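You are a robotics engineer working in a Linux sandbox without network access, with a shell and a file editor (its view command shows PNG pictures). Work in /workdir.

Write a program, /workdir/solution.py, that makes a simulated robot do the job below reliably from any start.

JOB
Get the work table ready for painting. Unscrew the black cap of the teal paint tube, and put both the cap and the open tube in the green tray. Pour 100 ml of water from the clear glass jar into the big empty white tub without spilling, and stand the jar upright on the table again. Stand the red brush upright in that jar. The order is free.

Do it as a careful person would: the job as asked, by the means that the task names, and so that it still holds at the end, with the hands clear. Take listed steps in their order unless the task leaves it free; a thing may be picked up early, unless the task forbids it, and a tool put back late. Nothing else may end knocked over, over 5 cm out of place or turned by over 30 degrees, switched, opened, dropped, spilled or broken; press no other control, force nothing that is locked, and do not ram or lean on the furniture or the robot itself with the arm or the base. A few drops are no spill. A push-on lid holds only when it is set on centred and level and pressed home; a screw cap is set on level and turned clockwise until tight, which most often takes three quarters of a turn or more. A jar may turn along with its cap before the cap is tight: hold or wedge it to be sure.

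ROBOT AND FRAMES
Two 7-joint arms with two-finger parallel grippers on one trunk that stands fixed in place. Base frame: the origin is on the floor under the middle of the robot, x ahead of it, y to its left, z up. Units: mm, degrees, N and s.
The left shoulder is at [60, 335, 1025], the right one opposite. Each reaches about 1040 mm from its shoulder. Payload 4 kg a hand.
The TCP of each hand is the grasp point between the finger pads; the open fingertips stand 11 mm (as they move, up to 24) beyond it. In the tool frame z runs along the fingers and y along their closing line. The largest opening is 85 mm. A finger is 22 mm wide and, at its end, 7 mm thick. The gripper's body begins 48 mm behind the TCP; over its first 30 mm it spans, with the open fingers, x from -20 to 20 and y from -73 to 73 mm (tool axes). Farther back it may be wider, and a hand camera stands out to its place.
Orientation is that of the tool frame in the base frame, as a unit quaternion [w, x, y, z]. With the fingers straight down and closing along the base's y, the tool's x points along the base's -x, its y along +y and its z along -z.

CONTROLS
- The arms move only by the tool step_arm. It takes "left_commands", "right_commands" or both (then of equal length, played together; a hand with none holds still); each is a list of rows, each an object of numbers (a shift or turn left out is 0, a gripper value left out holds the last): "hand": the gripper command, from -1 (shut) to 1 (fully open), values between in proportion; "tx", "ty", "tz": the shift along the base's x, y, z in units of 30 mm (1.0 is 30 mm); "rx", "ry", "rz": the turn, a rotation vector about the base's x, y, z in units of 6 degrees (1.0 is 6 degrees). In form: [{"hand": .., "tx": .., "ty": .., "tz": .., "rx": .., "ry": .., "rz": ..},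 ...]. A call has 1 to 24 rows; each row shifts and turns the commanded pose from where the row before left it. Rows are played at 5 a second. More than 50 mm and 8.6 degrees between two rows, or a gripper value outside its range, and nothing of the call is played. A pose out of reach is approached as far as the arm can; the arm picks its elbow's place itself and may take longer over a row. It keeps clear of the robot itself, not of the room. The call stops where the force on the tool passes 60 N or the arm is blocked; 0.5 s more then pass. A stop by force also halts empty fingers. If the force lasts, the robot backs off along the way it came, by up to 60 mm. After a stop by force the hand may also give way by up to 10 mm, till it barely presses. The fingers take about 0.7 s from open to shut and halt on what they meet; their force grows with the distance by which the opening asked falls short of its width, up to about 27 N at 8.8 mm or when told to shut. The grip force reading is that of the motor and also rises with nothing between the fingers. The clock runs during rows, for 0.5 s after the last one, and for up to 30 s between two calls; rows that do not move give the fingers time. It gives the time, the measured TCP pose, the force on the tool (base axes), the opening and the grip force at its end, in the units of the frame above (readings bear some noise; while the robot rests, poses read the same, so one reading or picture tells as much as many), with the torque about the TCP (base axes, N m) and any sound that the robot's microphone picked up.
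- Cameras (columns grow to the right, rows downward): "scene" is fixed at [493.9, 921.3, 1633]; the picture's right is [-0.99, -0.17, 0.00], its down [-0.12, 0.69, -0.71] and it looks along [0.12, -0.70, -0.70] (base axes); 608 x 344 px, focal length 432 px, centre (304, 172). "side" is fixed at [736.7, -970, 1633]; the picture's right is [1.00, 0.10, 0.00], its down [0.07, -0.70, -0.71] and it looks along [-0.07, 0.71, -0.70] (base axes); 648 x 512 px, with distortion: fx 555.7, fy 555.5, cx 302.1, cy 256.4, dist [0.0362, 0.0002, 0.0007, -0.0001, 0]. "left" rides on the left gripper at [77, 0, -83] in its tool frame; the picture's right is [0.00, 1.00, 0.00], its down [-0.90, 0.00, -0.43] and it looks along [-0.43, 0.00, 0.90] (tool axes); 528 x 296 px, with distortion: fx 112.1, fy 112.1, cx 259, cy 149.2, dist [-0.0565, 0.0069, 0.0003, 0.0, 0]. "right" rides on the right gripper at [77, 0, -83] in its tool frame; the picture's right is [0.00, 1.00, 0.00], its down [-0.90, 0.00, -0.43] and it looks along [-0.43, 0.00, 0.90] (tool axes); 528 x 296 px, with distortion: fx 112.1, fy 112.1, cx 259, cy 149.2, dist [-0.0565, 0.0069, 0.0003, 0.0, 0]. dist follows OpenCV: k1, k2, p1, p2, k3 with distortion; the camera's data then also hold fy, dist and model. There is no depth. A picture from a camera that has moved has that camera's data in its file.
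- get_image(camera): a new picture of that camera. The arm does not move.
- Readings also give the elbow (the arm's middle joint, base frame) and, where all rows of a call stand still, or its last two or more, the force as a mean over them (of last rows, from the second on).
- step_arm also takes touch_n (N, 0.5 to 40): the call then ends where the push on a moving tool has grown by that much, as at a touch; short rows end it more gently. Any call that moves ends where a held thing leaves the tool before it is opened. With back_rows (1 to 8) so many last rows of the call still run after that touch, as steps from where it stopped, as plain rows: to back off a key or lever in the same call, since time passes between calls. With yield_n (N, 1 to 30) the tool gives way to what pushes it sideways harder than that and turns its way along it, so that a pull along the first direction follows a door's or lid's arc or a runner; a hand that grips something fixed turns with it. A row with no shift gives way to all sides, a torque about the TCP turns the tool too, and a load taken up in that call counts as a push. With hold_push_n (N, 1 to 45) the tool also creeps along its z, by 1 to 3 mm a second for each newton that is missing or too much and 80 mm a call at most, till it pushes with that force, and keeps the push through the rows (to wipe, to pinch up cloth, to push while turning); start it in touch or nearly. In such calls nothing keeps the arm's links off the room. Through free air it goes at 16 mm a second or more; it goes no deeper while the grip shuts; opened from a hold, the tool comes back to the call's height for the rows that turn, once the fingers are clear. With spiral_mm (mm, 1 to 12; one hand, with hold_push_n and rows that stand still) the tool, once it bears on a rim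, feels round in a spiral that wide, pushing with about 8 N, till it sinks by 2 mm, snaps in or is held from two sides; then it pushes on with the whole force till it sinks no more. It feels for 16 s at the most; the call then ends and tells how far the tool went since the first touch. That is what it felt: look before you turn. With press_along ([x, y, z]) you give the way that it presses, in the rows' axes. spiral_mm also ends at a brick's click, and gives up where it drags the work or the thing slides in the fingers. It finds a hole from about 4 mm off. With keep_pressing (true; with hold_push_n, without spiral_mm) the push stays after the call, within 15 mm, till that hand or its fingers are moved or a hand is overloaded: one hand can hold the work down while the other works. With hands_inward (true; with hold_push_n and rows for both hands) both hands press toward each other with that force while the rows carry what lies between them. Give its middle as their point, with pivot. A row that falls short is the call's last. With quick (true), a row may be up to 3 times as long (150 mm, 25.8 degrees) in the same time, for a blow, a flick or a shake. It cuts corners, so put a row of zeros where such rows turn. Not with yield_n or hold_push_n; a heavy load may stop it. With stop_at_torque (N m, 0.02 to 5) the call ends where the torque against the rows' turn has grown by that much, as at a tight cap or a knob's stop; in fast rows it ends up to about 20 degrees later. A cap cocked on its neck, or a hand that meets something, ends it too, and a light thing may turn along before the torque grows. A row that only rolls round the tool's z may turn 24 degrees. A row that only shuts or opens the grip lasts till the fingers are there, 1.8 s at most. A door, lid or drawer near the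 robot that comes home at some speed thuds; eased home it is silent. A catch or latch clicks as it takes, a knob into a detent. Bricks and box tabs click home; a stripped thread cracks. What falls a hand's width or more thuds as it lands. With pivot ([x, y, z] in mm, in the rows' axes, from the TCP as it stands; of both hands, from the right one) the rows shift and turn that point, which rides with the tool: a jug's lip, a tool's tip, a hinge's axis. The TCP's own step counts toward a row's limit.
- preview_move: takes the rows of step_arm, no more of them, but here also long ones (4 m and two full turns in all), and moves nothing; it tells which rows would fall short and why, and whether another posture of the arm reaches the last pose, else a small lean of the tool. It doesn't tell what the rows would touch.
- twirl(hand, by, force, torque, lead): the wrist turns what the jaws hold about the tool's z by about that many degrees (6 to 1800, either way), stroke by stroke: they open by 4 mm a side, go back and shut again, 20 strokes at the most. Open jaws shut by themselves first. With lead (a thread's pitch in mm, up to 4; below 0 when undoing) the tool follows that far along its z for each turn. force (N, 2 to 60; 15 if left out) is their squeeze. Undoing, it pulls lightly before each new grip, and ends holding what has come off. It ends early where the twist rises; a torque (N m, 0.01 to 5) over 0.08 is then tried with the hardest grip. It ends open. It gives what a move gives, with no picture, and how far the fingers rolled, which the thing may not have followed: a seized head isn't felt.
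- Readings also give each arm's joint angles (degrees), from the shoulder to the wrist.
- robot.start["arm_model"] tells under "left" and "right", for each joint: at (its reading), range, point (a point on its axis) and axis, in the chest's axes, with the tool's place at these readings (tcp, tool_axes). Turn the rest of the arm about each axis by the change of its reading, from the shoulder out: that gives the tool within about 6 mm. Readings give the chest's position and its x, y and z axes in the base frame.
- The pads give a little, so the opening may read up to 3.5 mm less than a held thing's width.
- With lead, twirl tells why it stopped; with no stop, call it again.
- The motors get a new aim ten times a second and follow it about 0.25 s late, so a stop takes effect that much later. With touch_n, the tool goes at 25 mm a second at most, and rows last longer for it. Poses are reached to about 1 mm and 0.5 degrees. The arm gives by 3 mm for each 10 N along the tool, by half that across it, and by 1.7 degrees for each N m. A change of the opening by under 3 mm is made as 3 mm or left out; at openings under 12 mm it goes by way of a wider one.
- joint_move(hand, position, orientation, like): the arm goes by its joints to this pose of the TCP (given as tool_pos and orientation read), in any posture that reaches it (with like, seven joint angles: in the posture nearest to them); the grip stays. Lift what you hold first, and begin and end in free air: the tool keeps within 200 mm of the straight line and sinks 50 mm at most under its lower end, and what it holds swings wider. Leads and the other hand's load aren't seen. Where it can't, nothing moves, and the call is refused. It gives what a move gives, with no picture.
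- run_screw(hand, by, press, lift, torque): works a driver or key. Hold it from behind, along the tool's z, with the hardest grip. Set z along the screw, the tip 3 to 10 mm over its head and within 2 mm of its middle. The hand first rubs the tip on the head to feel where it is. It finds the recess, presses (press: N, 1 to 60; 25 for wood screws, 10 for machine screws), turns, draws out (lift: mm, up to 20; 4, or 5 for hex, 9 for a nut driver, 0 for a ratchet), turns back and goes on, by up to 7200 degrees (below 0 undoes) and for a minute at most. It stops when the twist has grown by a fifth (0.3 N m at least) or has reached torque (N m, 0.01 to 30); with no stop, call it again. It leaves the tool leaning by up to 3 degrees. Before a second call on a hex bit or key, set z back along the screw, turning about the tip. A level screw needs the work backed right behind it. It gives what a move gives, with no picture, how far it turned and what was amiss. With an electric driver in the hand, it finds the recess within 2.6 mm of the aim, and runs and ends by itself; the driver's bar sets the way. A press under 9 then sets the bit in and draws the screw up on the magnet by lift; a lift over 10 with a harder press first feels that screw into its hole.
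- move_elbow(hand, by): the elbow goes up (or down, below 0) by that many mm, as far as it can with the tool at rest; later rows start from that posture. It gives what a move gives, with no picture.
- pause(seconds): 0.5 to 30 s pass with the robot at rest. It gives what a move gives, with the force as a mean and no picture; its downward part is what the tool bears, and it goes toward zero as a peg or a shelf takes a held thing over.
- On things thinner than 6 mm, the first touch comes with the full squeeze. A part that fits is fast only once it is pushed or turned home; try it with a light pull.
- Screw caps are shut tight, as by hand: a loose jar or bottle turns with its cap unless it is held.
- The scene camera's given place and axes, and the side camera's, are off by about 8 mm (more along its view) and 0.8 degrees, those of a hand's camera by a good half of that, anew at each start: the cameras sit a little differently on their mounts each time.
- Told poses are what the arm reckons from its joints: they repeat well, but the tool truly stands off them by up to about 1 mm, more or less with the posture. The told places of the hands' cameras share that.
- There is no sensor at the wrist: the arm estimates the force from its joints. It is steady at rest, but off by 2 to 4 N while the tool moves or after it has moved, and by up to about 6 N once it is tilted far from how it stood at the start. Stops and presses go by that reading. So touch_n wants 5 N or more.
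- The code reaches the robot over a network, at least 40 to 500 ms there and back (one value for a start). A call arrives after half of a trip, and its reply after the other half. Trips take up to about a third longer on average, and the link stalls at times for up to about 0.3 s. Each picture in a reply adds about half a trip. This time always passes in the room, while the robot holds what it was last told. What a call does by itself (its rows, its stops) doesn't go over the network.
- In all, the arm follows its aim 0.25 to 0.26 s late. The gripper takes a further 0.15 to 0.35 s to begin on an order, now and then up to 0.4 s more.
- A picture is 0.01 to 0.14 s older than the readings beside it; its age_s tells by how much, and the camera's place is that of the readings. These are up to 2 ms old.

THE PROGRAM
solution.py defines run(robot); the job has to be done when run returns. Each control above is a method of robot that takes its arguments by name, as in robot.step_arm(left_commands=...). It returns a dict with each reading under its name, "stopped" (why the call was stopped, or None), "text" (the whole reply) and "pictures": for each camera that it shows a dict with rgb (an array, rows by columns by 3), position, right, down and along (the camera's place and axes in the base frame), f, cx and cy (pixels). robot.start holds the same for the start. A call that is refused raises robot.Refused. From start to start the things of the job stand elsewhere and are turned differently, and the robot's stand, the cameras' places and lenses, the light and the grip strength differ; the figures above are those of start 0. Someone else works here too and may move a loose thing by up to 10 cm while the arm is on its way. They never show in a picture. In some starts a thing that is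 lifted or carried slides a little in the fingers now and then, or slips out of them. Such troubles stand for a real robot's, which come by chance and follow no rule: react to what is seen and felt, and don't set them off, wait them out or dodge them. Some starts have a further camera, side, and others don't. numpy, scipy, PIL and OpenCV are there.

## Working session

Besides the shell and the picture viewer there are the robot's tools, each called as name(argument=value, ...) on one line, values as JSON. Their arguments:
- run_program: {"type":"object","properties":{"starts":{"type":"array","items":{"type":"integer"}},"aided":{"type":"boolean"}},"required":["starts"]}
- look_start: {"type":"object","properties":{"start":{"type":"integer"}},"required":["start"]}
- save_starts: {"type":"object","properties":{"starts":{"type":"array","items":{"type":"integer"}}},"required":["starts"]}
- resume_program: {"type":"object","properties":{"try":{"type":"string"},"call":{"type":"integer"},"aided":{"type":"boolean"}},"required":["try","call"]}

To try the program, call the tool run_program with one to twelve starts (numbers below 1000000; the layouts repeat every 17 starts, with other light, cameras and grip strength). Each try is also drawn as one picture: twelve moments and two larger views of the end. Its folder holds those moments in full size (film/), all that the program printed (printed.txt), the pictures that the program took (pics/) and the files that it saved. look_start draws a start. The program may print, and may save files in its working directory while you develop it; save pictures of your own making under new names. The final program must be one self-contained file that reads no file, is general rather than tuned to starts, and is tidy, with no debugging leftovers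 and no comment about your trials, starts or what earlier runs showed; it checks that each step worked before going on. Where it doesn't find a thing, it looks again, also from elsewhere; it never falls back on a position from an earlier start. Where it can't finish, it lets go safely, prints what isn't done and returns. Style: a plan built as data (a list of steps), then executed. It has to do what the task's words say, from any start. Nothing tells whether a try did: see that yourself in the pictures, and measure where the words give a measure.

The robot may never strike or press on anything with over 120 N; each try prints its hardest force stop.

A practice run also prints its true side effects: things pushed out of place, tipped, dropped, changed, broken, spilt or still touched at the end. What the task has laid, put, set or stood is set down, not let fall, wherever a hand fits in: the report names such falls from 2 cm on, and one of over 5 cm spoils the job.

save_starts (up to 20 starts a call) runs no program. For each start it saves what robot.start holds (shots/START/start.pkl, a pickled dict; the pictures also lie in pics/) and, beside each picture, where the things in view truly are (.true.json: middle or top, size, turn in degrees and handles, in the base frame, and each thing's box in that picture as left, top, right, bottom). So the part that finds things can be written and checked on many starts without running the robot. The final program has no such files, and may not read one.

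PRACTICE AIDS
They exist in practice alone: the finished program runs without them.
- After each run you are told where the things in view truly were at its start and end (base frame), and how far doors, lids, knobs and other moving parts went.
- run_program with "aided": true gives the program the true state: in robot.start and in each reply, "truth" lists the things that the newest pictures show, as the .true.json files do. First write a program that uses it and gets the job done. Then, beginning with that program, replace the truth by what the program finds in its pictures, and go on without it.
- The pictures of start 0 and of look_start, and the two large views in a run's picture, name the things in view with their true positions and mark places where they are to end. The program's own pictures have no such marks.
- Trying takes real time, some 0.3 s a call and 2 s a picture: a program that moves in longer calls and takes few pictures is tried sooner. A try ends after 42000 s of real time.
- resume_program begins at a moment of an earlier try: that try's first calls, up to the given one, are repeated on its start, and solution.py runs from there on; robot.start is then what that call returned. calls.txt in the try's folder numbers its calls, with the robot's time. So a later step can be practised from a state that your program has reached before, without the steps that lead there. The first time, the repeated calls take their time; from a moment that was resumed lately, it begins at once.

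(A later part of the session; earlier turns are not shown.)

```bash
cd /workdir && sed -n 1,330p src/g_job.py
```

```text
# ---------------------------------------------------------------- the job

# Places to look from, as (TCP, heading, tilt) of the left hand; the right hand's are their mirror images.
FIRST_LOOKS = [((580, 190, 1010), -140, 0), ((520, 230, 1000), -85, 50), ((500, 180, 1000), -40, 20), ((540, 170, 1000), 15, 25)]
FURTHER_LOOKS = [((560, 340, 1060), 5, 15), ((620, 190, 1030), -55, 20), ((470, 190, 1010), -10, 15)]
OUT_OF_THE_WAY = ((480, 520, 1050), -20, 25)
BESIDE_TUB = Pose(np.array([380.0, 620.0, 1120.0]), attitude(-60, 40))

# Joint angles near which an arm has room for what follows.
FIRST_POSTURE = [18.0, 33.0, 6.0, 68.0, -4.0, 79.0, 128.0]
ELBOW_UP = [20.0, 25.0, 0.0, 100.0, 0.0, 50.0, 0.0]
BESIDE_TUB_POSTURE = [-50.0, 30.0, 20.0, 70.0, -40.0, 110.0, 130.0]
JAR_POSTURE = [10.0, 40.0, 0.0, 125.0, 60.0, -70.0, 0.0]

# For each thing: the opening to come with, the opening to ask for, and the readings that mean it is held.
Grip = namedtuple("Grip", "wide shut least most")
GRIPS = {"tube": Grip(66, 25, 30, 47), "cap": Grip(62, 15, 20, 44), "jar": Grip(85, 0, 72, 83), "brush": Grip(45, 0, 2, 16)}

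# What a hand holds: its name, how it sits in the tool's axes, and the pose in which it was taken.
Load = namedtuple("Load", "name held taken")


def vantage(hand, place, heading, tilt):
    side = 1 if hand == "left" else -1
    return Pose(np.multiply(place, [1.0, side, 1.0]), attitude(side * heading, tilt))


class Job:
    """What is known of the table and what the hands hold, and the steps that change it."""

    def __init__(self, robot):
        self.arms = Arms(robot)
        self.things, self.loads, self.pots = {}, {}, []
        self.capped, self.stowed = True, set()
        self.full, self.poured = None, 0.0

    # ------------------------------------------------------------ looking

    def find(self, name, views, known=None):
        if name == "jar":
            return find_jar(views, known, self.water())
        hints = {"capped": self.capped} if name == "tube" else {}
        thing = FINDERS[name](views, known, **hints)
        if thing and name in ("tube", "cap") and self.floor(thing.place) > TABLE:
            return FINDERS[name](views, thing, TRAY_FLOOR, **hints)
        return thing

    def floor(self, place):
        return TRAY_FLOOR if "tray" in self.things and inside(self.things["tray"], place) > 0 else TABLE

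    def thing(self, name):
        if name not in self.things:
            raise Setback(f"the {name} has not been found")
        return self.things[name]

    def look(self, *cameras):
        return [self.arms.look(camera) for camera in cameras]

    def refind(self, name, views):
        """Finds a thing near where it was; tells how far it is from there."""
        before = self.thing(name)
        now = self.find(name, views, before)
        if now is None:
            raise Setback(f"the {name} is not to be seen where it was")
        self.things[name] = now
        return float(apart(now.place, before.place))

    def look_round(self, hands, places):
        views = []
        for place in places:
            self.arms.move(**{hand: [vantage(hand, *place)] for hand in hands})
            views += self.look(*hands)
        return views

    def take_stock(self, views):
        """Finds all that is not in a hand; tells what is missing."""
        names = [name for name in FINDERS if not self.holder(name) and not (name == "cap" and self.capped)]
        for name in names:
            known = self.things.pop(name, None)
            thing = known and self.find(name, views, known) or self.find(name, views)
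            if thing:
                self.things[name] = thing
        return [name for name in names if name not in self.things]

    def survey(self):
        for hand in HANDS:
            self.arms.swing(hand, vantage(hand, *FIRST_LOOKS[0]).raised(50), FIRST_POSTURE)
        views = self.look_round(HANDS, FIRST_LOOKS)
        self.arms.mounts, agreeing = calibrate(views)
        if self.take_stock(views) or agreeing < 400:
            views += self.look_round(HANDS, FURTHER_LOOKS)
            self.arms.mounts, agreeing = calibrate(views)
            self.take_stock(views)
        self.pots = find_pots(views)

    def obstacles(self, *ignored):
        """What stands on the table, as upright cylinders (x, y, radius, top)."""
        seen = {name: thing for name, thing in self.things.items() if name not in ignored and not self.holder(name)}
        parts = [(*pot, POT_RADIUS, POT_TOP) for pot in self.pots]
        for name, (place, axis, *_) in seen.items():
            if name == "tray":
                parts += [(*p[:2], 9, TRAY_RIM) for p in tray_rim(place, heading_of(axis), 4)]
            elif name == "tube":
                parts += [(*(place + s * axis)[:2], 25, place[2] + 24) for s in range(-60, 76, 15)]
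            elif name == "brush":
                parts += [(*(place - 150 * axis)[:2], 62, TABLE + 105), (*(place - 50 * axis)[:2], 20, place[2])]
            else:
                radius, top = {"tub": (TUB_RADIUS, TUB_TOP), "jar": (JAR_RADIUS, TABLE + JAR_HEIGHT),
                               "cap": (22, place[2] + CAP_RADIUS)}[name]
                parts.append((*place[:2], radius, top))
        return np.reshape(parts, (-1, 4))

    # ------------------------------------------------------------ holding

    def holder(self, name):
        return next((hand for hand, load in self.loads.items() if load.name == name), None)

    def holds(self, hand):
        grip = GRIPS[self.loads[hand].name]
        return grip.least < self.arms.opening(hand) < grip.most

    def carried(self, hand):
        """Where the thing in a hand is; raises if it is gone."""
        if not self.holds(hand):
            raise Setback(f"the {self.loads[hand].name} is not in the {hand} hand")
        return self.arms.pose(hand).carrying(self.loads[hand].held)

    def note(self, hand, name, thing):
        """Remembers how a thing sits in a hand."""
        pose = self.arms.pose(hand)
        self.loads[hand] = Load(name, pose.own(thing), self.loads[hand].taken if hand in self.loads else pose)
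        self.stowed.discard(name)

    def close_in(self, hand, name, grasp_for, stages, watchers=()):
        """Nears a thing by stages (back, up), finding it anew at each; returns the pose to grasp it in."""
        path = [self.arms.pose(hand).above(960)]
        for _ in range(4):
            for back, up in stages:
                stage = grasp_for(self.thing(name)).backed(back).raised(up)
                self.arms.move(**{hand: path + [stage]}, openings={hand: GRIPS[name].wide})
                path = []
                if self.refind(name, self.look(hand, *watchers)) > 12:
                    print(f"The {name} has moved.")
                    path = [stage.raised(60)]
                    break
            else:
                return grasp_for(self.things[name])
        raise Setback(f"the {name} does not stay in one place")

    def grasp(self, hand, name, pose):
        if self.arms.feel(hand, pose, 10) > 5:
            raise Setback(f"the {hand} hand met something on its way to the {name}")
        self.arms.grip(hand, GRIPS[name].shut)
        self.note(hand, name, self.things[name])
        self.carried(hand)

    def set_down(self, hand, pose):
        """Lowers a load till it stands; an early touch is tried a second time."""
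        self.carried(hand)
        for _ in range(2):
            self.arms.feel(hand, pose.raised(-GAP), 7, 2.5)
            if self.arms.pose(hand).place[2] < pose.place[2] + 6:
                break
        self.things[self.loads[hand].name] = self.carried(hand)

    def open_fingers(self, hand):
        self.arms.grip(hand, min(self.arms.opening(hand) + 22, 85))
        self.loads.pop(hand, None)

    def lift_clear(self, hand):
        pose, name = self.arms.pose(hand), self.loads[hand].name if hand in self.loads else None
        if name is None:
            self.open_fingers(hand)
        if name == "jar":
            upright = pose_for(self.loads[hand].held, 0, UP, pose.axes).axes
            path = [pose.raised(20), Pose(pose.above(1000).raised(20).place, upright)]
        elif name in (None, "cap"):
            path = [pose.backed(60), pose.backed(60).above(1000)]
        else:
            path = [pose.above(1100 if name == "brush" else 1000)]
        self.arms.play(eased({hand: [pose, *path]}, 25.0, 5.0, 3))

    def take_note_of_losses(self):
        self.arms.call("pause", seconds=1.0)
        for hand in [hand for hand in self.loads if not self.holds(hand)]:
            lost = self.loads.pop(hand)
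            print(f"The {lost.name} is out of the {hand} hand.")
            self.things[lost.name] = self.arms.pose(hand).carrying(lost.held)

    def regroup(self):
        """After a setback: lifts the hands clear and looks over the table again, from other places."""
        self.take_note_of_losses()
        for hand in HANDS:
            self.lift_clear(hand)
        lookers = [hand for hand in HANDS if hand not in self.loads or self.loads[hand].name in ("tube", "cap")]
        for hand in sorted(HANDS, key=lambda hand: -abs(self.arms.pose(hand).place[1] - SHOULDERS[hand][1])):
            pose, first = self.arms.pose(hand), vantage(hand, *FURTHER_LOOKS[0])
            if hand in lookers:
                self.arms.swing(hand, first, ELBOW_UP)
            else:
                self.arms.move(**{hand: [Pose(at(first.place, pose.place[2]), pose.axes)]}, speed=25, ease=3)
        self.take_stock(self.look_round(lookers, FURTHER_LOOKS))

    def put_back(self, hand):
        """Sets a load down where it was taken; the cap goes to a free part of the table."""
        load, way = self.loads[hand], UP
        if load.name == "cap":
            spots = Plan((520, -200), (660, 160), 20).points(TABLE).reshape(-1, 3)
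            berth = choose(self.cap_berths(hand, spots), "set the cap on the table")
        elif load.name == "jar":
            berth = self.jar_berth()
        else:
            berth = load.taken
            way = berth.carrying(load.held).axis if load.name == "brush" else UP
        over = berth.shifted(150 * way)
        self.arms.move(**{hand: [self.arms.pose(hand).above(over.place[2]), over, berth.shifted(GAP * way)]}, speed=25, ease=3)
        self.set_down(hand, berth)
        self.open_fingers(hand)
        self.arms.move(**{hand: [berth.backed(60), berth.backed(100).raised(50)]}, speed=35)

    def let_go_safely(self):
        """Sets down what the hands still hold, and lifts them clear."""
        for hand in HANDS:
            try:
                self.take_note_of_losses()
                self.lift_clear(hand)
                if hand in self.loads:
                    self.put_back(hand)
                self.arms.swing(hand, vantage(hand, *OUT_OF_THE_WAY), ELBOW_UP)
            except Setback as setback:
                print(f"While clearing the {hand} hand: {setback}.")

    # ------------------------------------------------------------ tube and cap

    def tube_grasp(self, tube):
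        def options():
            for tilt in (25, 10):
                pose = Pose(at(tube.place + TUBE_HOLD * tube.axis, self.floor(tube.place) + 26.5), attitude(heading_of(tube.axis), tilt))
                if reaches("right", pose):
                    yield tilt * (level(heading_of(tube.place - SHOULDERS["right"])) @ tube.axis + 0.3), pose
        return choose(options(), "take the tube")

    def take_tube(self):
        if not self.holder("tube"):
            pose = self.close_in("right", "tube", self.tube_grasp, [(120, 0), (50, 0)])
            self.grasp("right", "tube", pose)
            self.arms.move(right=[hovering(pose)], speed=35)

    def see_held_tube(self):
        tube = find_held_tube(self.look(*HANDS), self.carried("right"), self.arms.pose("right").axes[:, 1], self.capped)
        if tube is None:
            raise Setback("the tube is not to be seen in the hand")
        self.note("right", "tube", tube)
        return tube

    def unscrew_cap(self):
        """The right hand holds the tube out to the left hand, which twirls the cap off."""
        def at_cap(tube):
            axes = turn(tube.axis, 90) @ attitude(heading_of(-tube.axis), angle(tube.axis, UP))
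            return Pose(tube.place + (CAP_SEAT + CAP_LENGTH) * tube.axis, axes)

        if not self.capped:
            return
        self.take_tube()
        held = self.loads["right"].held
        show = pose_for(held, np.array([560.0, -110.0, 910.0]), level(90, 25), attitude(90, 45))
        self.arms.move(right=[self.arms.pose("right").above(920), show], left=[at_cap(show.carrying(held)).backed(110).raised(30)],
                       openings={"left": 56})
        self.arms.move(left=[at_cap(self.see_held_tube()).backed(40)])
        if self.arms.feel("left", at_cap(self.see_held_tube()), 10) > 5:
            raise Setback("the left hand met something on its way to the cap")
        before, posture = self.arms.pose("left"), self.arms.posture("left")
        for _ in range(3):
            reply = self.arms.call("twirl", hand="left", by=-720, lead=-3, force=25, torque=1.0)
            self.carried("right")
            if "come off" in reply["text"]:
                break
        else:
            raise Setback("the cap did not come off")
        self.capped, pose = False, self.arms.pose("left")
        self.note("left", "cap", Thing(pose.backed(-CAP_LENGTH / 2).place, pose.axes[:, 2]))
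        self.arms.move(left=[pose.backed(80)], speed=25)
        self.carried("left")
        self.arms.swing("left", before.backed(90), posture)
        self.carried("left")
        self.see_held_tube()

    def tray_spots(self):
        tray = self.thing("tray")
        return tray_rim(at(tray.place, TRAY_FLOOR), heading_of(tray.axis), 52)

    def tube_berth(self):
        """The right hand's pose that lays the tube well inside the tray and leaves room for the cap."""
        tray, held, spots = self.thing("tray"), self.loads["right"].held, self.tray_spots()
        cap = self.things["cap"].place if self.in_tray("cap") else spots[apart(spots, SHOULDERS["left"]).argmin()]

        def options():
            for spot in Plan(tray.place[:2] - 90, tray.place[:2] + 91, 15).points(TRAY_FLOOR + 14).reshape(-1, 3):
                for heading in range(-45, 76, 15):
                    body = line(spot - TUBE_TAIL * level(heading), spot + TUBE_TAIL * level(heading), 5)
                    margin = inside(tray, body).min()
                    if margin > 38:
                        pose = pose_for(held, spot, level(heading, 5), attitude(heading, 25))
                        if reaches("right", pose) and reaches("right", hovering(pose)):
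                            yield 2 * min(margin, 65) + min(apart(body, cap).min(), 120) - 0.1 * abs(heading - 30), pose
        return choose(options(), "lay the tube in the tray")

    def cap_berths(self, hand, spots):
        """The poses, with their merits, in which a hand can set the cap down at one of some spots."""
        held, parts, others = self.loads[hand].held, self.obstacles(), self.obstacles("tray")
        for spot in spots:
            for tilt in (0, 15, 30, 40, 50, 55):
                axes = attitude(heading_of(spot - SHOULDERS[hand]), tilt)
                upright = min(abs((axes @ held.axis)[2]), 1)
                height = CAP_LENGTH / 2 * upright + CAP_RADIUS * np.sqrt(1 - upright ** 2)
                pose = Pose(spot + height * UP - axes @ held.place, axes)
                room = min(clearance(hand_points(pose, 60), parts), clearance(spot[None], parts) - 25)
                if reaches(hand, pose) and reaches(hand, hovering(pose)) and room > 0:
                    yield min(room, 12) + min(clearance(spot[None], others), 60) / 2 - height - 0.1 * tilt, pose

    def put_in_tray(self, hand, berth_for, cameras):
        """Carries a load over the tray, which is found anew there, and sets it down."""
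        name = self.loads[hand].name
        for _ in range(4):
            berth = berth_for()
            self.arms.move(**{hand: [self.arms.pose(hand).above(900), hovering(berth)]})
            self.carried(hand)
            if self.refind("tray", self.look(*cameras)) < 15:
```

```bash
cd /workdir && sed -n 331,580p src/g_job.py
```

```text
                break
            print("The tray has moved.")
        else:
            raise Setback("the tray does not stay in one place")
        self.arms.move(**{hand: [berth.raised(60), berth.raised(GAP)]}, speed=30)
        self.set_down(hand, berth)
        self.open_fingers(hand)
        self.stowed.add(name)
        self.arms.move(**{hand: [berth.raised(20).backed(20), hovering(berth).backed(20)]}, speed=35)
        self.refind(name, self.look(*cameras))
        if not self.in_tray(name):
            raise Setback(f"the {name} is not inside the tray")

    def in_tray(self, name):
        """Whether a thing has been set down in the tray and was last seen there."""
        if name not in self.stowed or name not in self.things:
            return False
        thing = self.things[name]
        ends = thing.place + np.outer([-1, 1], thing.axis) * (TUBE_TAIL if name == "tube" else 0)
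        return inside(self.thing("tray"), ends).min() > 12

    def stow_tube(self):
        if not self.in_tray("tube"):
            self.take_tube()
            self.put_in_tray("right", self.tube_berth, ["right"])

    def cap_grasp(self, cap):
        towards, parts = level(heading_of(cap.place - SHOULDERS["right"])), self.obstacles("cap")

        def options():
            for heading in range(-75, 106, 15) if cap.axis[2] > 0.5 else heading_of(cap.axis) + np.array([0, 180]):
                for tilt in (0, 15, 30):
                    axes = turn(np.cross(towards, UP), tilt) @ attitude(heading, 0)
                    pose = Pose(at(cap.place, self.floor(cap.place) + 27), axes).shifted(-8 * np.sin(np.radians(tilt)) * towards)
                    if reaches("right", pose) and reaches("right", pose.backed(120)):
                        yield min(clearance(hand_points(pose, 62), parts), 12) - 0.03 * abs(wrap(heading - 15)) - 0.1 * tilt, pose
        return choose(options(), "take the cap")

    def stow_cap(self):
        """The left hand puts the cap in the tray, or where that is too far, on the table for the right hand."""
        if self.in_tray("cap"):
            return
        if self.holder("cap") == "left":
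            self.make_way("right")
            if not any(self.cap_berths("left", self.tray_spots())):
                self.put_back("left")
                self.refind("cap", self.look(*HANDS))
        if not self.holder("cap"):
            self.make_way("left")
            pose = self.close_in("right", "cap", self.cap_grasp, [(120, 0), (50, 0)])
            self.grasp("right", "cap", pose)
            self.arms.move(right=[hovering(pose)], speed=35)
        hand = self.holder("cap")
        self.put_in_tray(hand, lambda: choose(self.cap_berths(hand, self.tray_spots()), "put the cap in the tray"), HANDS)

    def make_way(self, hand):
        self.arms.move(**{hand: [self.arms.pose(hand).backed(50).above(1000), vantage(hand, *OUT_OF_THE_WAY)]})

    # ------------------------------------------------------------ jar and water

    def water(self):
        """The height of the water over the jar's foot."""
        return self.full - self.poured / ML_PER_MM if self.full else 62.0

    def jar_grasp(self, jar):
        liked, parts = np.interp(jar.place[0], [400, 640], [85, 52]), self.obstacles("jar")

        def options():
            for heading in liked + np.arange(-40, 41, 5):
                pose = Pose(jar.place + JAR_HOLD * UP - 5 * level(heading), attitude(heading, JAR_TILT))
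                folded = np.linalg.norm(pose.backed(410).place - SHOULDERS["right"]) < 270
                if reaches("right", pose) and not folded:
                    room = min(clearance(hand_points(pose.backed(back), 85), parts) for back in (0, 60))
                    yield min(room, 10) - 0.1 * abs(heading - liked), pose
        return choose(options(), "take the jar")

    def take_jar(self):
        if self.holder("jar"):
            return
        self.arms.move(right=[self.arms.pose("right").above(1000)])
        self.arms.swing("right", self.jar_grasp(self.thing("jar")).backed(110).raised(170), JAR_POSTURE)
        pose = self.close_in("right", "jar", self.jar_grasp, [(90, 50), (62, 0)])
        self.grasp("right", "jar", pose)
        self.gauge()

    def gauge(self):
        """Reads the water's height in the jar, which stands on the table between the fingers."""
        jar = find_jar(self.look("right"), self.carried("right"), self.water(), 20)
        if jar is None:
            raise Setback("the water is not to be seen in the jar")
        self.note("right", "jar", jar)
        self.things["jar"] = jar
        self.full = self.full or jar.water
        self.poured = (self.full - jar.water) * ML_PER_MM

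    def pour(self):
        if self.poured > WANTED - SHORTFALL:
            return
        if apart(self.arms.pose("left").place, BESIDE_TUB.place) > 20:
            self.make_way("left")
            self.arms.swing("left", BESIDE_TUB, BESIDE_TUB_POSTURE)
        self.take_jar()
        held = self.loads["right"].held
        track = pouring_tilts(self.water(), WANTED - self.poured)
        for _ in range(4):
            ready = pouring_pose(held, self.thing("tub"), 0).raised(15)
            self.arms.move(right=[self.arms.pose("right").above(ready.place[2]), ready], speed=25, spin=4, ease=4)
            self.carried("right")
            if self.refind("tub", self.look("left")) < 12:
                break
            print("The tub has moved.")
        else:
            raise Setback("the tub does not stay in one place")
        self.tip(held, track)

    def tip(self, held, track):
        tub = self.things["tub"]
        self.arms.move(right=[pouring_pose(held, tub, tilt) for tilt in (track[0] / 2, track[0])], spin=6, ease=3)
        self.carried("right")
        self.poured += outflow(self.water(), track)
        stopped = self.arms.play({"right": [self.arms.pose("right")] + [pouring_pose(held, tub, tilt) for tilt in track[1:]]})
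        if stopped:
            raise Setback(f"the pour was stopped ({stopped})")

    def jar_berth(self):
        """Where the jar stood, or a little farther from the table's edge where there is room."""
        load, parts = self.loads["right"], self.obstacles()
        stood = load.taken.carrying(load.held).place

        def options():
            for shift in (0, 12, 24, 36):
                spot = at(stood, TABLE) + [shift, 0, 0]
                pose = pose_for(load.held, spot, UP, load.taken.axes)
                room = min(clearance(spot[None], parts) - JAR_RADIUS - 20, clearance(hand_points(pose, 85), parts))
                yield min(room, 10) + 0.1 * shift, pose
        return choose(options(), "set the jar down")

    def stand_jar(self):
        """Stands the jar on the table and reads how much it has given."""
        if not self.holder("jar"):
            return
        berth, over = self.jar_berth(), pouring_pose(self.loads["right"].held, self.thing("tub"), 0)
        self.arms.move(right=[over, berth.above(over.place[2]), berth.raised(GAP)], speed=45, spin=6, ease=4)
        self.set_down("right", berth)
        self.gauge()
        print(f"The jar has given {self.poured:.0f} ml.")
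        if self.poured > WANTED - SHORTFALL:
            self.open_fingers("right")

    def top_up(self):
        for _ in range(2):
            self.pour()
            self.stand_jar()
        if abs(self.poured - WANTED) > 2 * SHORTFALL or self.holder("jar"):
            raise Setback(f"about {self.poured:.0f} ml have been poured")

    # ------------------------------------------------------------ brush

    def brush_grasp(self, brush):
        def options():
            for tilt in (50, 60, 70, 80):
                axes = attitude(heading_of(brush.place - SHOULDERS["left"]) - 8, tilt)
                side = unit(axes[:, 1] - (axes[:, 1] @ brush.axis) * brush.axis)
                pose = Pose(brush.place - BRUSH_HOLD * brush.axis, aligning(axes[:, 1], side) @ axes)
                if reaches("left", pose.shifted(135 * brush.axis)):
                    yield -tilt, pose
        return choose(options(), "take the brush")

    def watching(self):
        """The right hand's pose from which its camera sees both the jar and the brush."""
        y = min(self.thing("jar").place[1], 120) - 215
        return Pose(np.array([590.0, y, 960.0]), attitude(75, JAR_TILT))

    def brush_pose(self, foot, heading, lean=0.0):
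        """The left hand's pose with the brush's foot at a place."""
        axis = level(heading, 90 - lean)
        return pose_for(self.loads["left"].held, foot + BRUSH_LENGTH * axis, axis, attitude(heading, 48))

    def stand_brush(self):
        right = self.arms.pose("right").backed(60)
        paths = {"right": [right, right.above(900), self.watching()]}
        if not self.holder("brush"):
            paths["left"] = [self.brush_grasp(self.thing("brush")).backed(150).above(1060)]
        self.arms.move(**paths)
        if not self.holder("brush"):
            pose = self.close_in("left", "brush", self.brush_grasp, [(40, 0)], ["right"])
            self.grasp("left", "brush", pose)
            self.arms.move(left=[pose.shifted(135 * self.things["brush"].axis)], speed=40)
        x, y, _ = self.thing("jar").place
        self.arms.move(left=[self.brush_pose(np.array([max(x, 580), min(y, 120), TUB_TOP + 20]), -25)])
        views = self.look("right")
        brush = find_held_brush(views, self.carried("left"), self.arms.pose("left"))
        if brush is None:
            raise Setback("the brush is not to be seen in the hand")
        self.note("left", "brush", brush)
        self.refind("jar", views)
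        heading, floor = -70, self.things["jar"].place + JAR_FLOOR * UP
        berth = self.brush_pose(floor + 11 * level(heading), heading, 11)
        way = [self.brush_pose(floor + lift * UP, heading) for lift in (170, 90)]
        self.arms.move(left=[*way, berth.raised(30), berth.raised(GAP)], speed=40)
        self.set_down("left", berth)
        self.open_fingers("left")
        self.arms.move(left=[berth.backed(50), berth.backed(120).raised(20)], speed=35)
        if not brush_in_jar(self.look(*HANDS), self.things["jar"]):
            raise Setback("the brush does not stand in the jar")


# ---------------------------------------------------------------- the plan

Step = namedtuple("Step", "title action needs", defaults=(None,))
PLAN = [
    Step("look over the table", Job.survey),
    Step("unscrew the cap", Job.unscrew_cap),
    Step("put the open tube in the tray", Job.stow_tube, needs=Job.unscrew_cap),
    Step("put the cap in the tray", Job.stow_cap, needs=Job.unscrew_cap),
    Step("pour the water", Job.pour),
    Step("stand the jar on the table", Job.stand_jar, needs=Job.pour),
    Step("make sure of the 100 ml", Job.top_up, needs=Job.stand_jar),
    Step("stand the brush in the jar", Job.stand_brush),
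]
ATTEMPTS = 4


def carry_out(job, step):
    """Tries a step, after each setback from a new look at the table; tells whether it was done."""
    for attempt in range(ATTEMPTS):
        try:
            if attempt:
                job.regroup()
            step.action(job)
            return True
        except Setback as setback:
            print(f"Setback in '{step.title}': {setback}.")
    job.let_go_safely()
    return False


def run(robot):
    job, undone = Job(robot), []
    for step in PLAN:
        if any(step.needs is other.action for other in undone) or not carry_out(job, step):
            undone.append(step)
    print("Not done: " + "; ".join(step.title for step in undone) + "." if undone else "The job is done.")
```

```bash
cd /workdir && cat fake.py tail.py dry.py dev.py t8.py; ls runs
```

```text
"""Offline kinematic stand-in: runs the real job code against truth, reports postures and clearances."""
import glob, pickle, sys, builtins
exec(''.join(open(f).read() for f in sorted(glob.glob('/workdir/src/*.py'))))
from kin import Kin
np.set_printoptions(precision=0, suppress=True, linewidth=200)
START = pickle.load(open('/workdir/shots/0/start.pkl', 'rb')); LAY = pickle.load(open('/workdir/layouts.pk', 'rb'))
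K = {h: Kin(START, h) for h in HANDS}
def seg(a, b, n): return a + (b - a) * np.linspace(0, 1, n)[:, None]
class Fake:
    class Refused(Exception): pass
    def __init__(s, lay, verbose=False, events=None):
        t = LAY[lay]; t = {x['name']: x for x in t} if isinstance(t, list) else t
        d = pickle.load(open(f'/workdir/shots/{lay}/start.pkl', 'rb'))
        s.q = {h: np.array(d[h + '_joint angles']) for h in HANDS}; s.w = {h: 85.0 for h in HANDS}
        C = s.C = np.array(t['work table']['top'])
        c = lambda n: np.array(t[n]['centre'], float)
        ax = level(20, 82)
        s.o = dict(tray=Thing(at(c('letter tray'), TABLE), level(t['letter tray']['yaw'])), tub=Thing(at(c('mixing tub'), TABLE), UP),
                   jar=Thing(at(c('rinsing jar'), TABLE), UP, 1, 63.0), tube=Thing(c('paint tube'), level(45, 5)), brush=Thing(c('flat brush') + 108 * ax, ax))
        s.pots = [C[:2] + p for p in ((-85, -80), (-50, 12), (-90, 108), (-55, 210))]
        s.held = {}; s.t = 0; s.verbose = verbose; s.worst = {}; s.notes = []; s.events = events or {}; s.n = 0; s.wet = None
        s.start = s.read()
    def pose(s, h): return Pose(*K[h].fk(s.q[h])[:2])
    def read(s, stopped=None, text=''):
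        r = dict(t=s.t, stopped=stopped, text=text, pictures={})
        for h in HANDS:
            p = s.pose(h); r.update({h + '_tool_pos': p.place, h + '_orientation': np.roll(Rotation.from_matrix(p.axes).as_quat(), 1), h + '_gripper_width': s.w[h], h + '_joint angles': s.q[h].copy()})
        return r
    def who(s):
        f = sys._getframe(); out = []
        while f:
            if isinstance(f.f_locals.get('self'), Job) and f.f_code.co_name[0] != '<': out.append(f.f_code.co_name)
            f = f.f_back
        return '<'.join(out[:2])
    def parts(s):
        P = {'table': [(0, 0, 9000, TABLE - 3)], 'pots': [(*p, POT_RADIUS, POT_TOP) for p in s.pots], 'cup': [(*(s.C[:2] + (45, 60)), 42, 845)],
             'spray': [(*(s.C[:2] + (80, 305)), 50, 965)], 'stand': [(942, -700, 40, 2000)], 'rack': [(s.C[0] + x, s.C[1] + 640, 60, 1800) for x in (-120, -40, 40)]}
        held = [n for n, _ in s.held.values()]
        for n, t in s.o.items():
            if n in held: continue
            if n == 'tray': P[n] = [(*p[:2], 4, TRAY_RIM) for p in tray_rim(t.place, heading_of(t.axis), 4)]
            elif n == 'tube': P[n] = [(*(t.place + k * t.axis)[:2], 20, t.place[2] + 20) for k in range(-60, 70, 10)]
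            elif n == 'brush': P[n] = [(*(t.place - k * t.axis)[:2], 6, (t.place - k * t.axis)[2]) for k in range(0, 200, 20)]
            else: P[n] = [(*t.place[:2], *{'tub': (TUB_RADIUS, TUB_TOP), 'jar': (JAR_RADIUS, 840), 'cap': (18, t.place[2] + 12)}[n])]
        return {k: np.array(v, float) for k, v in P.items()}
    def points(s, h):
        x, R, P, A = K[h].fk(s.q[h]); p = Pose(x, R)
        arm = np.concatenate([seg(P[1], P[3], 8), seg(P[3], P[5], 8), seg(P[5], p.backed(200).place, 4)])
        cam = x + np.array([[77 + a, b, -83 + c] for a in (-15, 15) for b in (-22, 22) for c in (-15, 15)]) @ R.T
        return arm, np.concatenate([hand_points(p, s.w[h]), cam])
    def load_points(s, h):
        n, held = s.held[h]; t = s.pose(h).carrying(held); s.o[n] = t
        side = np.linalg.svd(t.axis[None])[2][1:]; a = np.radians(np.arange(0, 360, 30)); circ = np.c_[np.cos(a), np.sin(a)] @ side
        if n == 'jar': return np.concatenate([t.place + z * t.axis + JAR_RADIUS * circ for z in (0, 50, 100)])
        if n == 'brush': return seg(t.place, t.place - 216 * t.axis, 12)
        if n == 'cap': return np.concatenate([t.place + z * t.axis + CAP_RADIUS * circ for z in (-12.2, 12.2)])
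        return np.concatenate([[t.place - 75 * t.axis - 7 * UP], t.place + 52 * t.axis + 18.5 * circ])
    def note(s, key, v):
        if v < s.worst.get(key, (1e9,))[0]: s.worst[key] = (v, s.who())
    def check(s, hands):
        parts = s.parts(); pts = {h: s.points(h) for h in HANDS}
        for h in hands:
            arm, hand = pts[h]
            for k, o in parts.items():
                s.note((h[0] + '-arm', k), clearance(arm, o) - 47)
                if not (k == s.target.get(h)): s.note((h[0] + '-hand', k), clearance(hand, o))
                if h in s.held and k != 'table' and (s.held[h][0], k) not in (('brush', 'cup'), ('brush', 'jar')): s.note((s.held[h][0], k), clearance(s.load_points(h), o))
            if h in s.held: s.load_points(h)
            s.note((h[0], 'limit'), np.min(np.minimum(s.q[h] - K[h].rng[:, 0], K[h].rng[:, 1] - s.q[h])) + 5)
            s.note((h[0], 'J2'), s.q[h][1] + 10)
        d = lambda a, b: np.linalg.norm(a[:, None] - b, axis=2).min()
        (a, b), (c, e) = pts['left'], pts['right']
        s.note(('arms', ''), min(d(a, c) - 94, d(a, e) - 47, d(b, c) - 47, d(b, e)))
    target = {}
    def fingers(s, h, w):
        p = s.pose(h)
        if h in s.held:
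            if w > s.w[h] + 3:
                n, _ = s.held.pop(h); s.w[h] = w; s.target = {**s.target, h: n}
                if n == 'cap': s.o[n] = Thing(at(s.o[n].place, s.floor(s.o[n].place) + 12.2), UP)
            return
        if w < s.w[h]:
            for n, t in s.o.items():
                grasp, width = {'tube': (t.place + 40 * t.axis, 36.3), 'jar': (t.place + 58 * UP, 77.5), 'brush': (t.place - 35 * t.axis, 8.5), 'cap': (t.place, 36.5)}.get(n, (None, 0))
                if grasp is not None and w < width and np.linalg.norm(grasp - p.place) < 22: s.held[h] = (n, p.own(t)); s.w[h] = width; return
        s.w[h] = w
    def floor(s, p): return TRAY_FLOOR if inside(s.o['tray'], p) > 0 else TABLE
    def done(s, what, hands, stopped=None, text=''):
        s.t += 0.8; s.n += 1
        if s.verbose: builtins.print(s.n, 't%.0f' % s.t, what, s.who(), *['%s%s q%s' % (h[0], s.pose(h).place, s.q[h]) for h in hands], stopped or '')
        for key, fn in list(s.events.items()):
            if key[0] in s.who():
                if key[1] <= 0: fn(s)
                else: s.events[(key[0], key[1] - 1)] = fn
                del s.events[key]
        return s.read(stopped, text)
    def step_arm(s, touch_n=None, **c):
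        rows = {k[:-9]: v for k, v in c.items()}; aim = {h: s.pose(h) for h in rows}; n = len(next(iter(rows.values())))
        assert all(len(v) == n for v in rows.values()) and 1 <= n <= 24
        for i in range(n):
            s.t += 0.2
            for h in rows:
                r = rows[h][i]; d = 30 * np.array([r.get(k, 0) for k in ('tx', 'ty', 'tz')]); w = 6 * np.array([r.get(k, 0) for k in ('rx', 'ry', 'rz')])
                if np.linalg.norm(d) > 50 or np.linalg.norm(w) > 8.6: raise s.Refused(f'row too long {d} {w}')
                aim[h] = Pose(aim[h].place + d, Rotation.from_rotvec(np.radians(w)).as_matrix() @ aim[h].axes)
                q, e, _ = K[h].ik(aim[h].place, aim[h].axes, s.q[h], 30)
                s.note((h[0], 'jump'), 45 - np.abs(q - s.q[h]).max()); s.q[h] = q
                if e > 3: s.notes.append(f'{h} out of reach {e:.0f} in {s.who()} q{q}'); return s.done('rows', rows)
                if 'hand' in r: s.fingers(h, (r['hand'] + 1) * 42.5); s.t += 0.4
            s.check(rows)
            for h in rows:
                if touch_n and h in s.held:
                    low = s.load_points(h); low = low[low[:, 2].argmin()]
                    if low[2] <= (747 if s.held[h][0] == 'brush' else s.floor(low)) + 0.5: return s.done('rows', rows, 'touch')
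        return s.done('rows%d' % n, rows)
    def joint_move(s, hand, position, orientation, like):
        R = Rotation.from_quat(np.roll(orientation, -1)).as_matrix(); q, e, _ = K[hand].ik(np.array(position), R, like, 200, np.array(like))
        if e > 1: raise s.Refused('no posture')
        q0 = s.q[hand]; z = min(s.pose(hand).place[2], position[2])
        for a in np.linspace(0, 1, 15):
            s.q[hand] = q0 + a * (q - q0)
            if s.pose(hand).place[2] > z - 50: w = dict(s.worst); s.check([hand]); s.worst.update({k: v for k, v in w.items() if k[1] == 'J2'})
        s.worst.pop((hand[0], 'J2'), None) if q0[1] < 0 else None
        s.t += 2 + np.abs(q - q0).max() / 30
        return s.done('swing', [hand])
    def twirl(s, hand, **k):
        p, t = s.pose(hand), s.o['tube']; s.t += 29
        assert np.linalg.norm(t.place + 87.5 * t.axis - p.place) < 8
        s.q[hand][6] = -153; s.o['cap'] = Thing(t.place + 75 * t.axis, -t.axis); s.held[hand] = ('cap', s.pose(hand).own(s.o['cap'])); s.w[hand] = 36.5
        return s.done('twirl', [hand], 'come off', 'come off')
    def pause(s, seconds): s.t += seconds; return s.done('pause', [])
def slip(hand, dx=(0, 0), heading=None):
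    def f(s):
        n, _ = s.held.pop(hand); t = s.o[n]; p = t.place + [*dx, 0]; s.w[hand] = GRIPS[n].shut
        s.o[n] = {'cap': Thing(at(p, s.floor(p) + (12.2 if heading is None else 18.5)), UP if heading is None else level(heading)),
                  'tube': Thing(at(p, s.floor(p) + 14), level(heading or 0, 5)), 'brush': Thing(at(p, 746), level(heading or 0))}[n]
    return f
def push(name, dx):
    def f(s): s.o[name] = s.o[name]._replace(place=s.o[name].place + [*dx, 0])
    return f
R = None
Arms.look = lambda self, hand: hand
calibrate = lambda views: ({}, 999)
find_pots = lambda views: R.pots
def _find(self, name, views, known=None): return R.o.get(name)
Job.find = _find
find_held_tube = lambda *a: R.o['tube']
find_held_brush = lambda *a: R.o['brush']
find_jar = lambda *a, **k: R.o['jar']
brush_in_jar = lambda views, jar: apart(R.o['brush'].place - 216 * R.o['brush'].axis, jar.place) < 30
_close0 = Job.close_in
def _close(self, hand, name, *a, **k): R.target = {**R.target, hand: name}; return _close0(self, hand, name, *a, **k)
Job.close_in = _close
_tip0 = Job.tip
def _tip(self, held, track):
    R.wet = R.wet or R.t; w = self.water(); _tip0(self, held, track)
    n, h = R.held['right']; R.held['right'] = (n, h._replace(water=w - outflow(w, track) / ML_PER_MM)); R.load_points('right')
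Job.tip = _tip
OUT = []
print = lambda *a: (OUT.append(' '.join(map(str, a))), builtins.print('   >>>', *a) if R.verbose else None)
def sim(lay, verbose=False, events=None, limit=8):
    global R
    R = Fake(lay, verbose, events); OUT.clear(); run(R)
    bad = {k: v for k, v in R.worst.items() if v[0] < limit and not (k[1] == 'table' and k[0].endswith('hand') and v[0] > 0)}
    builtins.print(f'L{lay} t{R.t:.0f} wet{R.t - (R.wet or R.t):.0f}', '|'.join(o for o in OUT if 'given 100' not in o)[:300], R.notes[:2] or '', ' '.join(f'{k[0]}/{k[1]}:{v[0]:.0f}@{v[1]}' for k, v in bad.items()))
if __name__ == '__main__':
    for lay in map(int, sys.argv[1:]) if sys.argv[1:] else range(17): sim(lay, len(sys.argv) == 2)


# ================= development wrapper =================
import pickle as _pk, time as _time, sys as _sys
np.set_printoptions(precision=1, suppress=True, linewidth=200)
_NAMES = {'letter tray':'tray','mixing tub':'tub','paint tube':'tube','rinsing jar':'jar','flat brush':'brush','tube cap':'cap'}
_SEEN = {}
def _NEW(t):
    k = (tuple(t['centre']), t.get('tilt')); new = _SEEN.get(t['name']) != k; _SEEN[t['name']] = k; return new
_LOG = open('log.txt', 'w', buffering=1)
_T = {}
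def _log(*a): print(*a, file=_LOG)
_print = print
def print(*a, **k):
    _print(*a, **k)
    if not k: _print('>>>', *a, file=_LOG)
def _who():
    f = _sys._getframe(2); out = []
    while f:
        if f.f_code.co_name not in ('call','play','_call','_look','<listcomp>','run','_run','<module>') and 'self' in f.f_locals and isinstance(f.f_locals['self'], (Job, Arms)): out.append(f.f_code.co_name)
        f = f.f_back
    return '<'.join(out[:3])
_call0 = Arms.call
def _call(self, control, **a):
    self.n = getattr(self, 'n', 0) + 1
    try: r = _call0(self, control, **a)
    except Setback as e:
        _log(self.n, 'REFUSED', control, e); raise
    rd = self.readings
    if control == 'get_image':
        for t in r.get('truth') or []: _T[_NAMES.get(t['name'], t['name'])] = t
        _pk.dump(dict(pic=r['pictures'][a['camera']], read={k: v for k, v in rd.items() if k not in ('pictures','arm_model','truth')}, truth=r.get('truth'), who=_who(),
                      things={k: tuple(v) for k, v in _JOB.things.items()}, loads={h: (l.name, tuple(l.held)) for h, l in _JOB.loads.items()}), open('p%03d.pkl' % self.n, 'wb'))
        _log(self.n, 'img', a['camera'], _who(), ' '.join('%s%s/%s' % (_NAMES.get(t['name'], t['name']), np.array(t['centre']).astype(int), t.get('tilt')) for t in r.get('truth') or [] if 'centre' in t and (t['name'] in _NAMES) and _NEW(t)))
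    else:
        hs = [h for h in HANDS if h + '_commands' in a or a.get('hand') == h]
        _log(self.n, 't%.1f' % rd['t'], control if control != 'step_arm' else 'rows%d' % len(a[hs[0] + '_commands']), _who(),
             ' '.join('%s%s w%.1f g%.0f F%s q%s' % (h[0], np.round(rd[h+'_tool_pos']).astype(int), rd[h+'_gripper_width'], rd[h+'_grasp_force'], np.round(rd[h+'_ft_force']).astype(int), np.round(rd[h+'_joint angles']).astype(int)) for h in hs),
             'STOP ' + r['stopped'] if r.get('stopped') else '', [l[:150] for l in r['text'].split('\n') if 'joints allow' not in l and (':' not in l or l.split(':')[0].split('_')[0] not in ('t','left','right','chest position','chest axes','stopped','truth'))] or '')
    return r
Arms.call = _call
def _wrap(name):
    f = globals()[name]
    def g(*a, **k):
        t0 = _time.process_time(); r = f(*a, **k)
        _log('    ', name, None if r is None else '%s h%.1f r%.1f q%.2f %s' % (r.place, heading_of(r.axis), 90 - angle(r.axis, UP), r.quality, '' if r.water is None else 'w%.1f' % r.water), '%.2fs' % (_time.process_time() - t0))
        return r
    globals()[name] = g
    if name[5:] in FINDERS: FINDERS[name[5:]] = g
for _n in 'find_tray find_tub find_tube find_cap find_jar find_brush find_held_tube find_held_brush'.split(): _wrap(_n)
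_init0 = Job.__init__
def _init(self, robot):
    global _JOB
    _JOB = self; _init0(self, robot)
Job.__init__ = _init
_run0 = run
def run(robot):
    try: _run0(robot)
    finally:
        _pk.dump(_JOB.arms.mounts, open('mounts.pk', 'wb')); _log('END t', _JOB.arms.readings['t'])
def _tip(self, held, track):
    _log('DRY pour', np.round(track)); self.dry = True
Job.tip = _tip
_gauge0 = Job.gauge
def _gauge(self):
    _gauge0(self)
    if getattr(self, 'dry', False):
        _log('DRY gauge', self.poured); self.poured += 100; self.full += 100 / ML_PER_MM
Job.gauge = _gauge
import glob, pickle, time, json, os, sys
exec(''.join(open(f).read() for f in sorted(glob.glob('/workdir/src/*.py'))))
np.set_printoptions(precision=2, suppress=True, linewidth=170)
from mont import mont
def load(run,name,mounts=None):
    d=pickle.load(open(f'{run}/{name}.pkl','rb'))
    rd=d['read']; pos=np.array(d['pic']['position'])
    h=min(('left','right'),key=lambda h:np.linalg.norm(pos-rd[h+'_tool_pos']))
    v=View(h,d['pic'],np.zeros(6) if mounts is None else mounts[h],rd[h+'_gripper_width']); v.read=rd; v.truth={t['name']:t for t in d.get('truth') or []}
    q=rd[h+'_orientation']; v.tool=(np.array(rd[h+'_tool_pos']),Rotation.from_quat([q[1],q[2],q[3],q[0]]).as_matrix())
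    return v
SURV=['sr0','sr1','sr2','sr3','sl0','sl1','sl2','sl3']
def bgr(v,g=1.0): return (255*(np.clip(v.rgb[...,::-1],0,255)/255)**g).astype(np.uint8)
def zoom(v,c,r,k,curves=(),g=1.0):
    x,y=int(c[0]),int(c[1]); rx,ry=(r,r) if np.isscalar(r) else r
    im=cv2.copyMakeBorder(bgr(v,g),300,300,300,300,cv2.BORDER_CONSTANT)[y-ry+300:y+ry+300,x-rx+300:x+rx+300]
    im=cv2.resize(im,None,fx=k,fy=k,interpolation=cv2.INTER_CUBIC)
    cols=[(0,0,255),(0,255,0),(255,128,0),(0,255,255),(255,0,255)]
    for n,px in enumerate(curves):
        for p in np.reshape(px,(-1,2)):
            q=(p-[x-rx,y-ry]+0.5)*k-0.5
            if np.isfinite(q).all() and abs(q).max()<5000: cv2.circle(im,(int(round(q[0])),int(round(q[1]))),1,cols[n%5],-1)
    return im
def survey_views(run):
    m=pickle.load(open(run+'/mounts.pk','rb'))
    return [load(run,'p%03d'%n,m) for n in (2,3,5,6,8,9,11,12)]
def truths(views):
    T={}
    for v in views: T.update(v.truth)
    return T
from dev import *
run=sys.argv[1]; ims=[bgr(load(run,'p%03d'%int(n)),0.8) for n in sys.argv[4:]]
mont(ims,'v/a.png',int(sys.argv[2]),float(sys.argv[3]),labels=sys.argv[4:])
002_start0
003_start0
004_start0
005_start0
006_start0
007_start0
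007_start20
007_start21
007_start23
007_start27
007_start30
008_start34
008_start36
008_start39
009_start40
009_start41
009_start42
009_start43
009_start44
009_start45
009_start46
009_start47
```

```bash
cd /workdir && time python3 fake.py 2>&1 | cut -c1-420
```

```text
L0 t169 wet37 The job is done.  l-hand/tray:6@open_fingers<put_in_tray
L1 t166 wet37 The job is done.  l-hand/tray:6@open_fingers<put_in_tray
L2 t166 wet36 The job is done.  l-hand/tray:7@open_fingers<put_in_tray
L3 t170 wet37 The job is done.  l-hand/tray:6@open_fingers<put_in_tray
L4 t165 wet36 The job is done.  
L5 t168 wet37 The job is done.  
L6 t164 wet36 The job is done.  l-hand/tray:6@open_fingers<put_in_tray
L7 t169 wet37 The job is done.  l-hand/tray:6@open_fingers<put_in_tray
L8 t168 wet37 The job is done.  l-hand/tray:6@open_fingers<put_in_tray
L9 t167 wet37 The job is done.  l-hand/tray:3@open_fingers<put_in_tray
L10 t167 wet37 The job is done.  
L11 t167 wet37 The job is done.  l-hand/tray:6@open_fingers<put_in_tray
L12 t167 wet36 The job is done.  
L13 t171 wet37 The job is done.  
L14 t167 wet36 The job is done.  l-hand/tray:6@open_fingers<put_in_tray
L15 t170 wet37 The job is done.  l-hand/tray:3@open_fingers<put_in_tray
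L16 t168 wet36 The job is done.  l-hand/tray:6@open_fingers<put_in_tray
real	0m27.577s
user	0m27.585s
sys	0m0.088s
```

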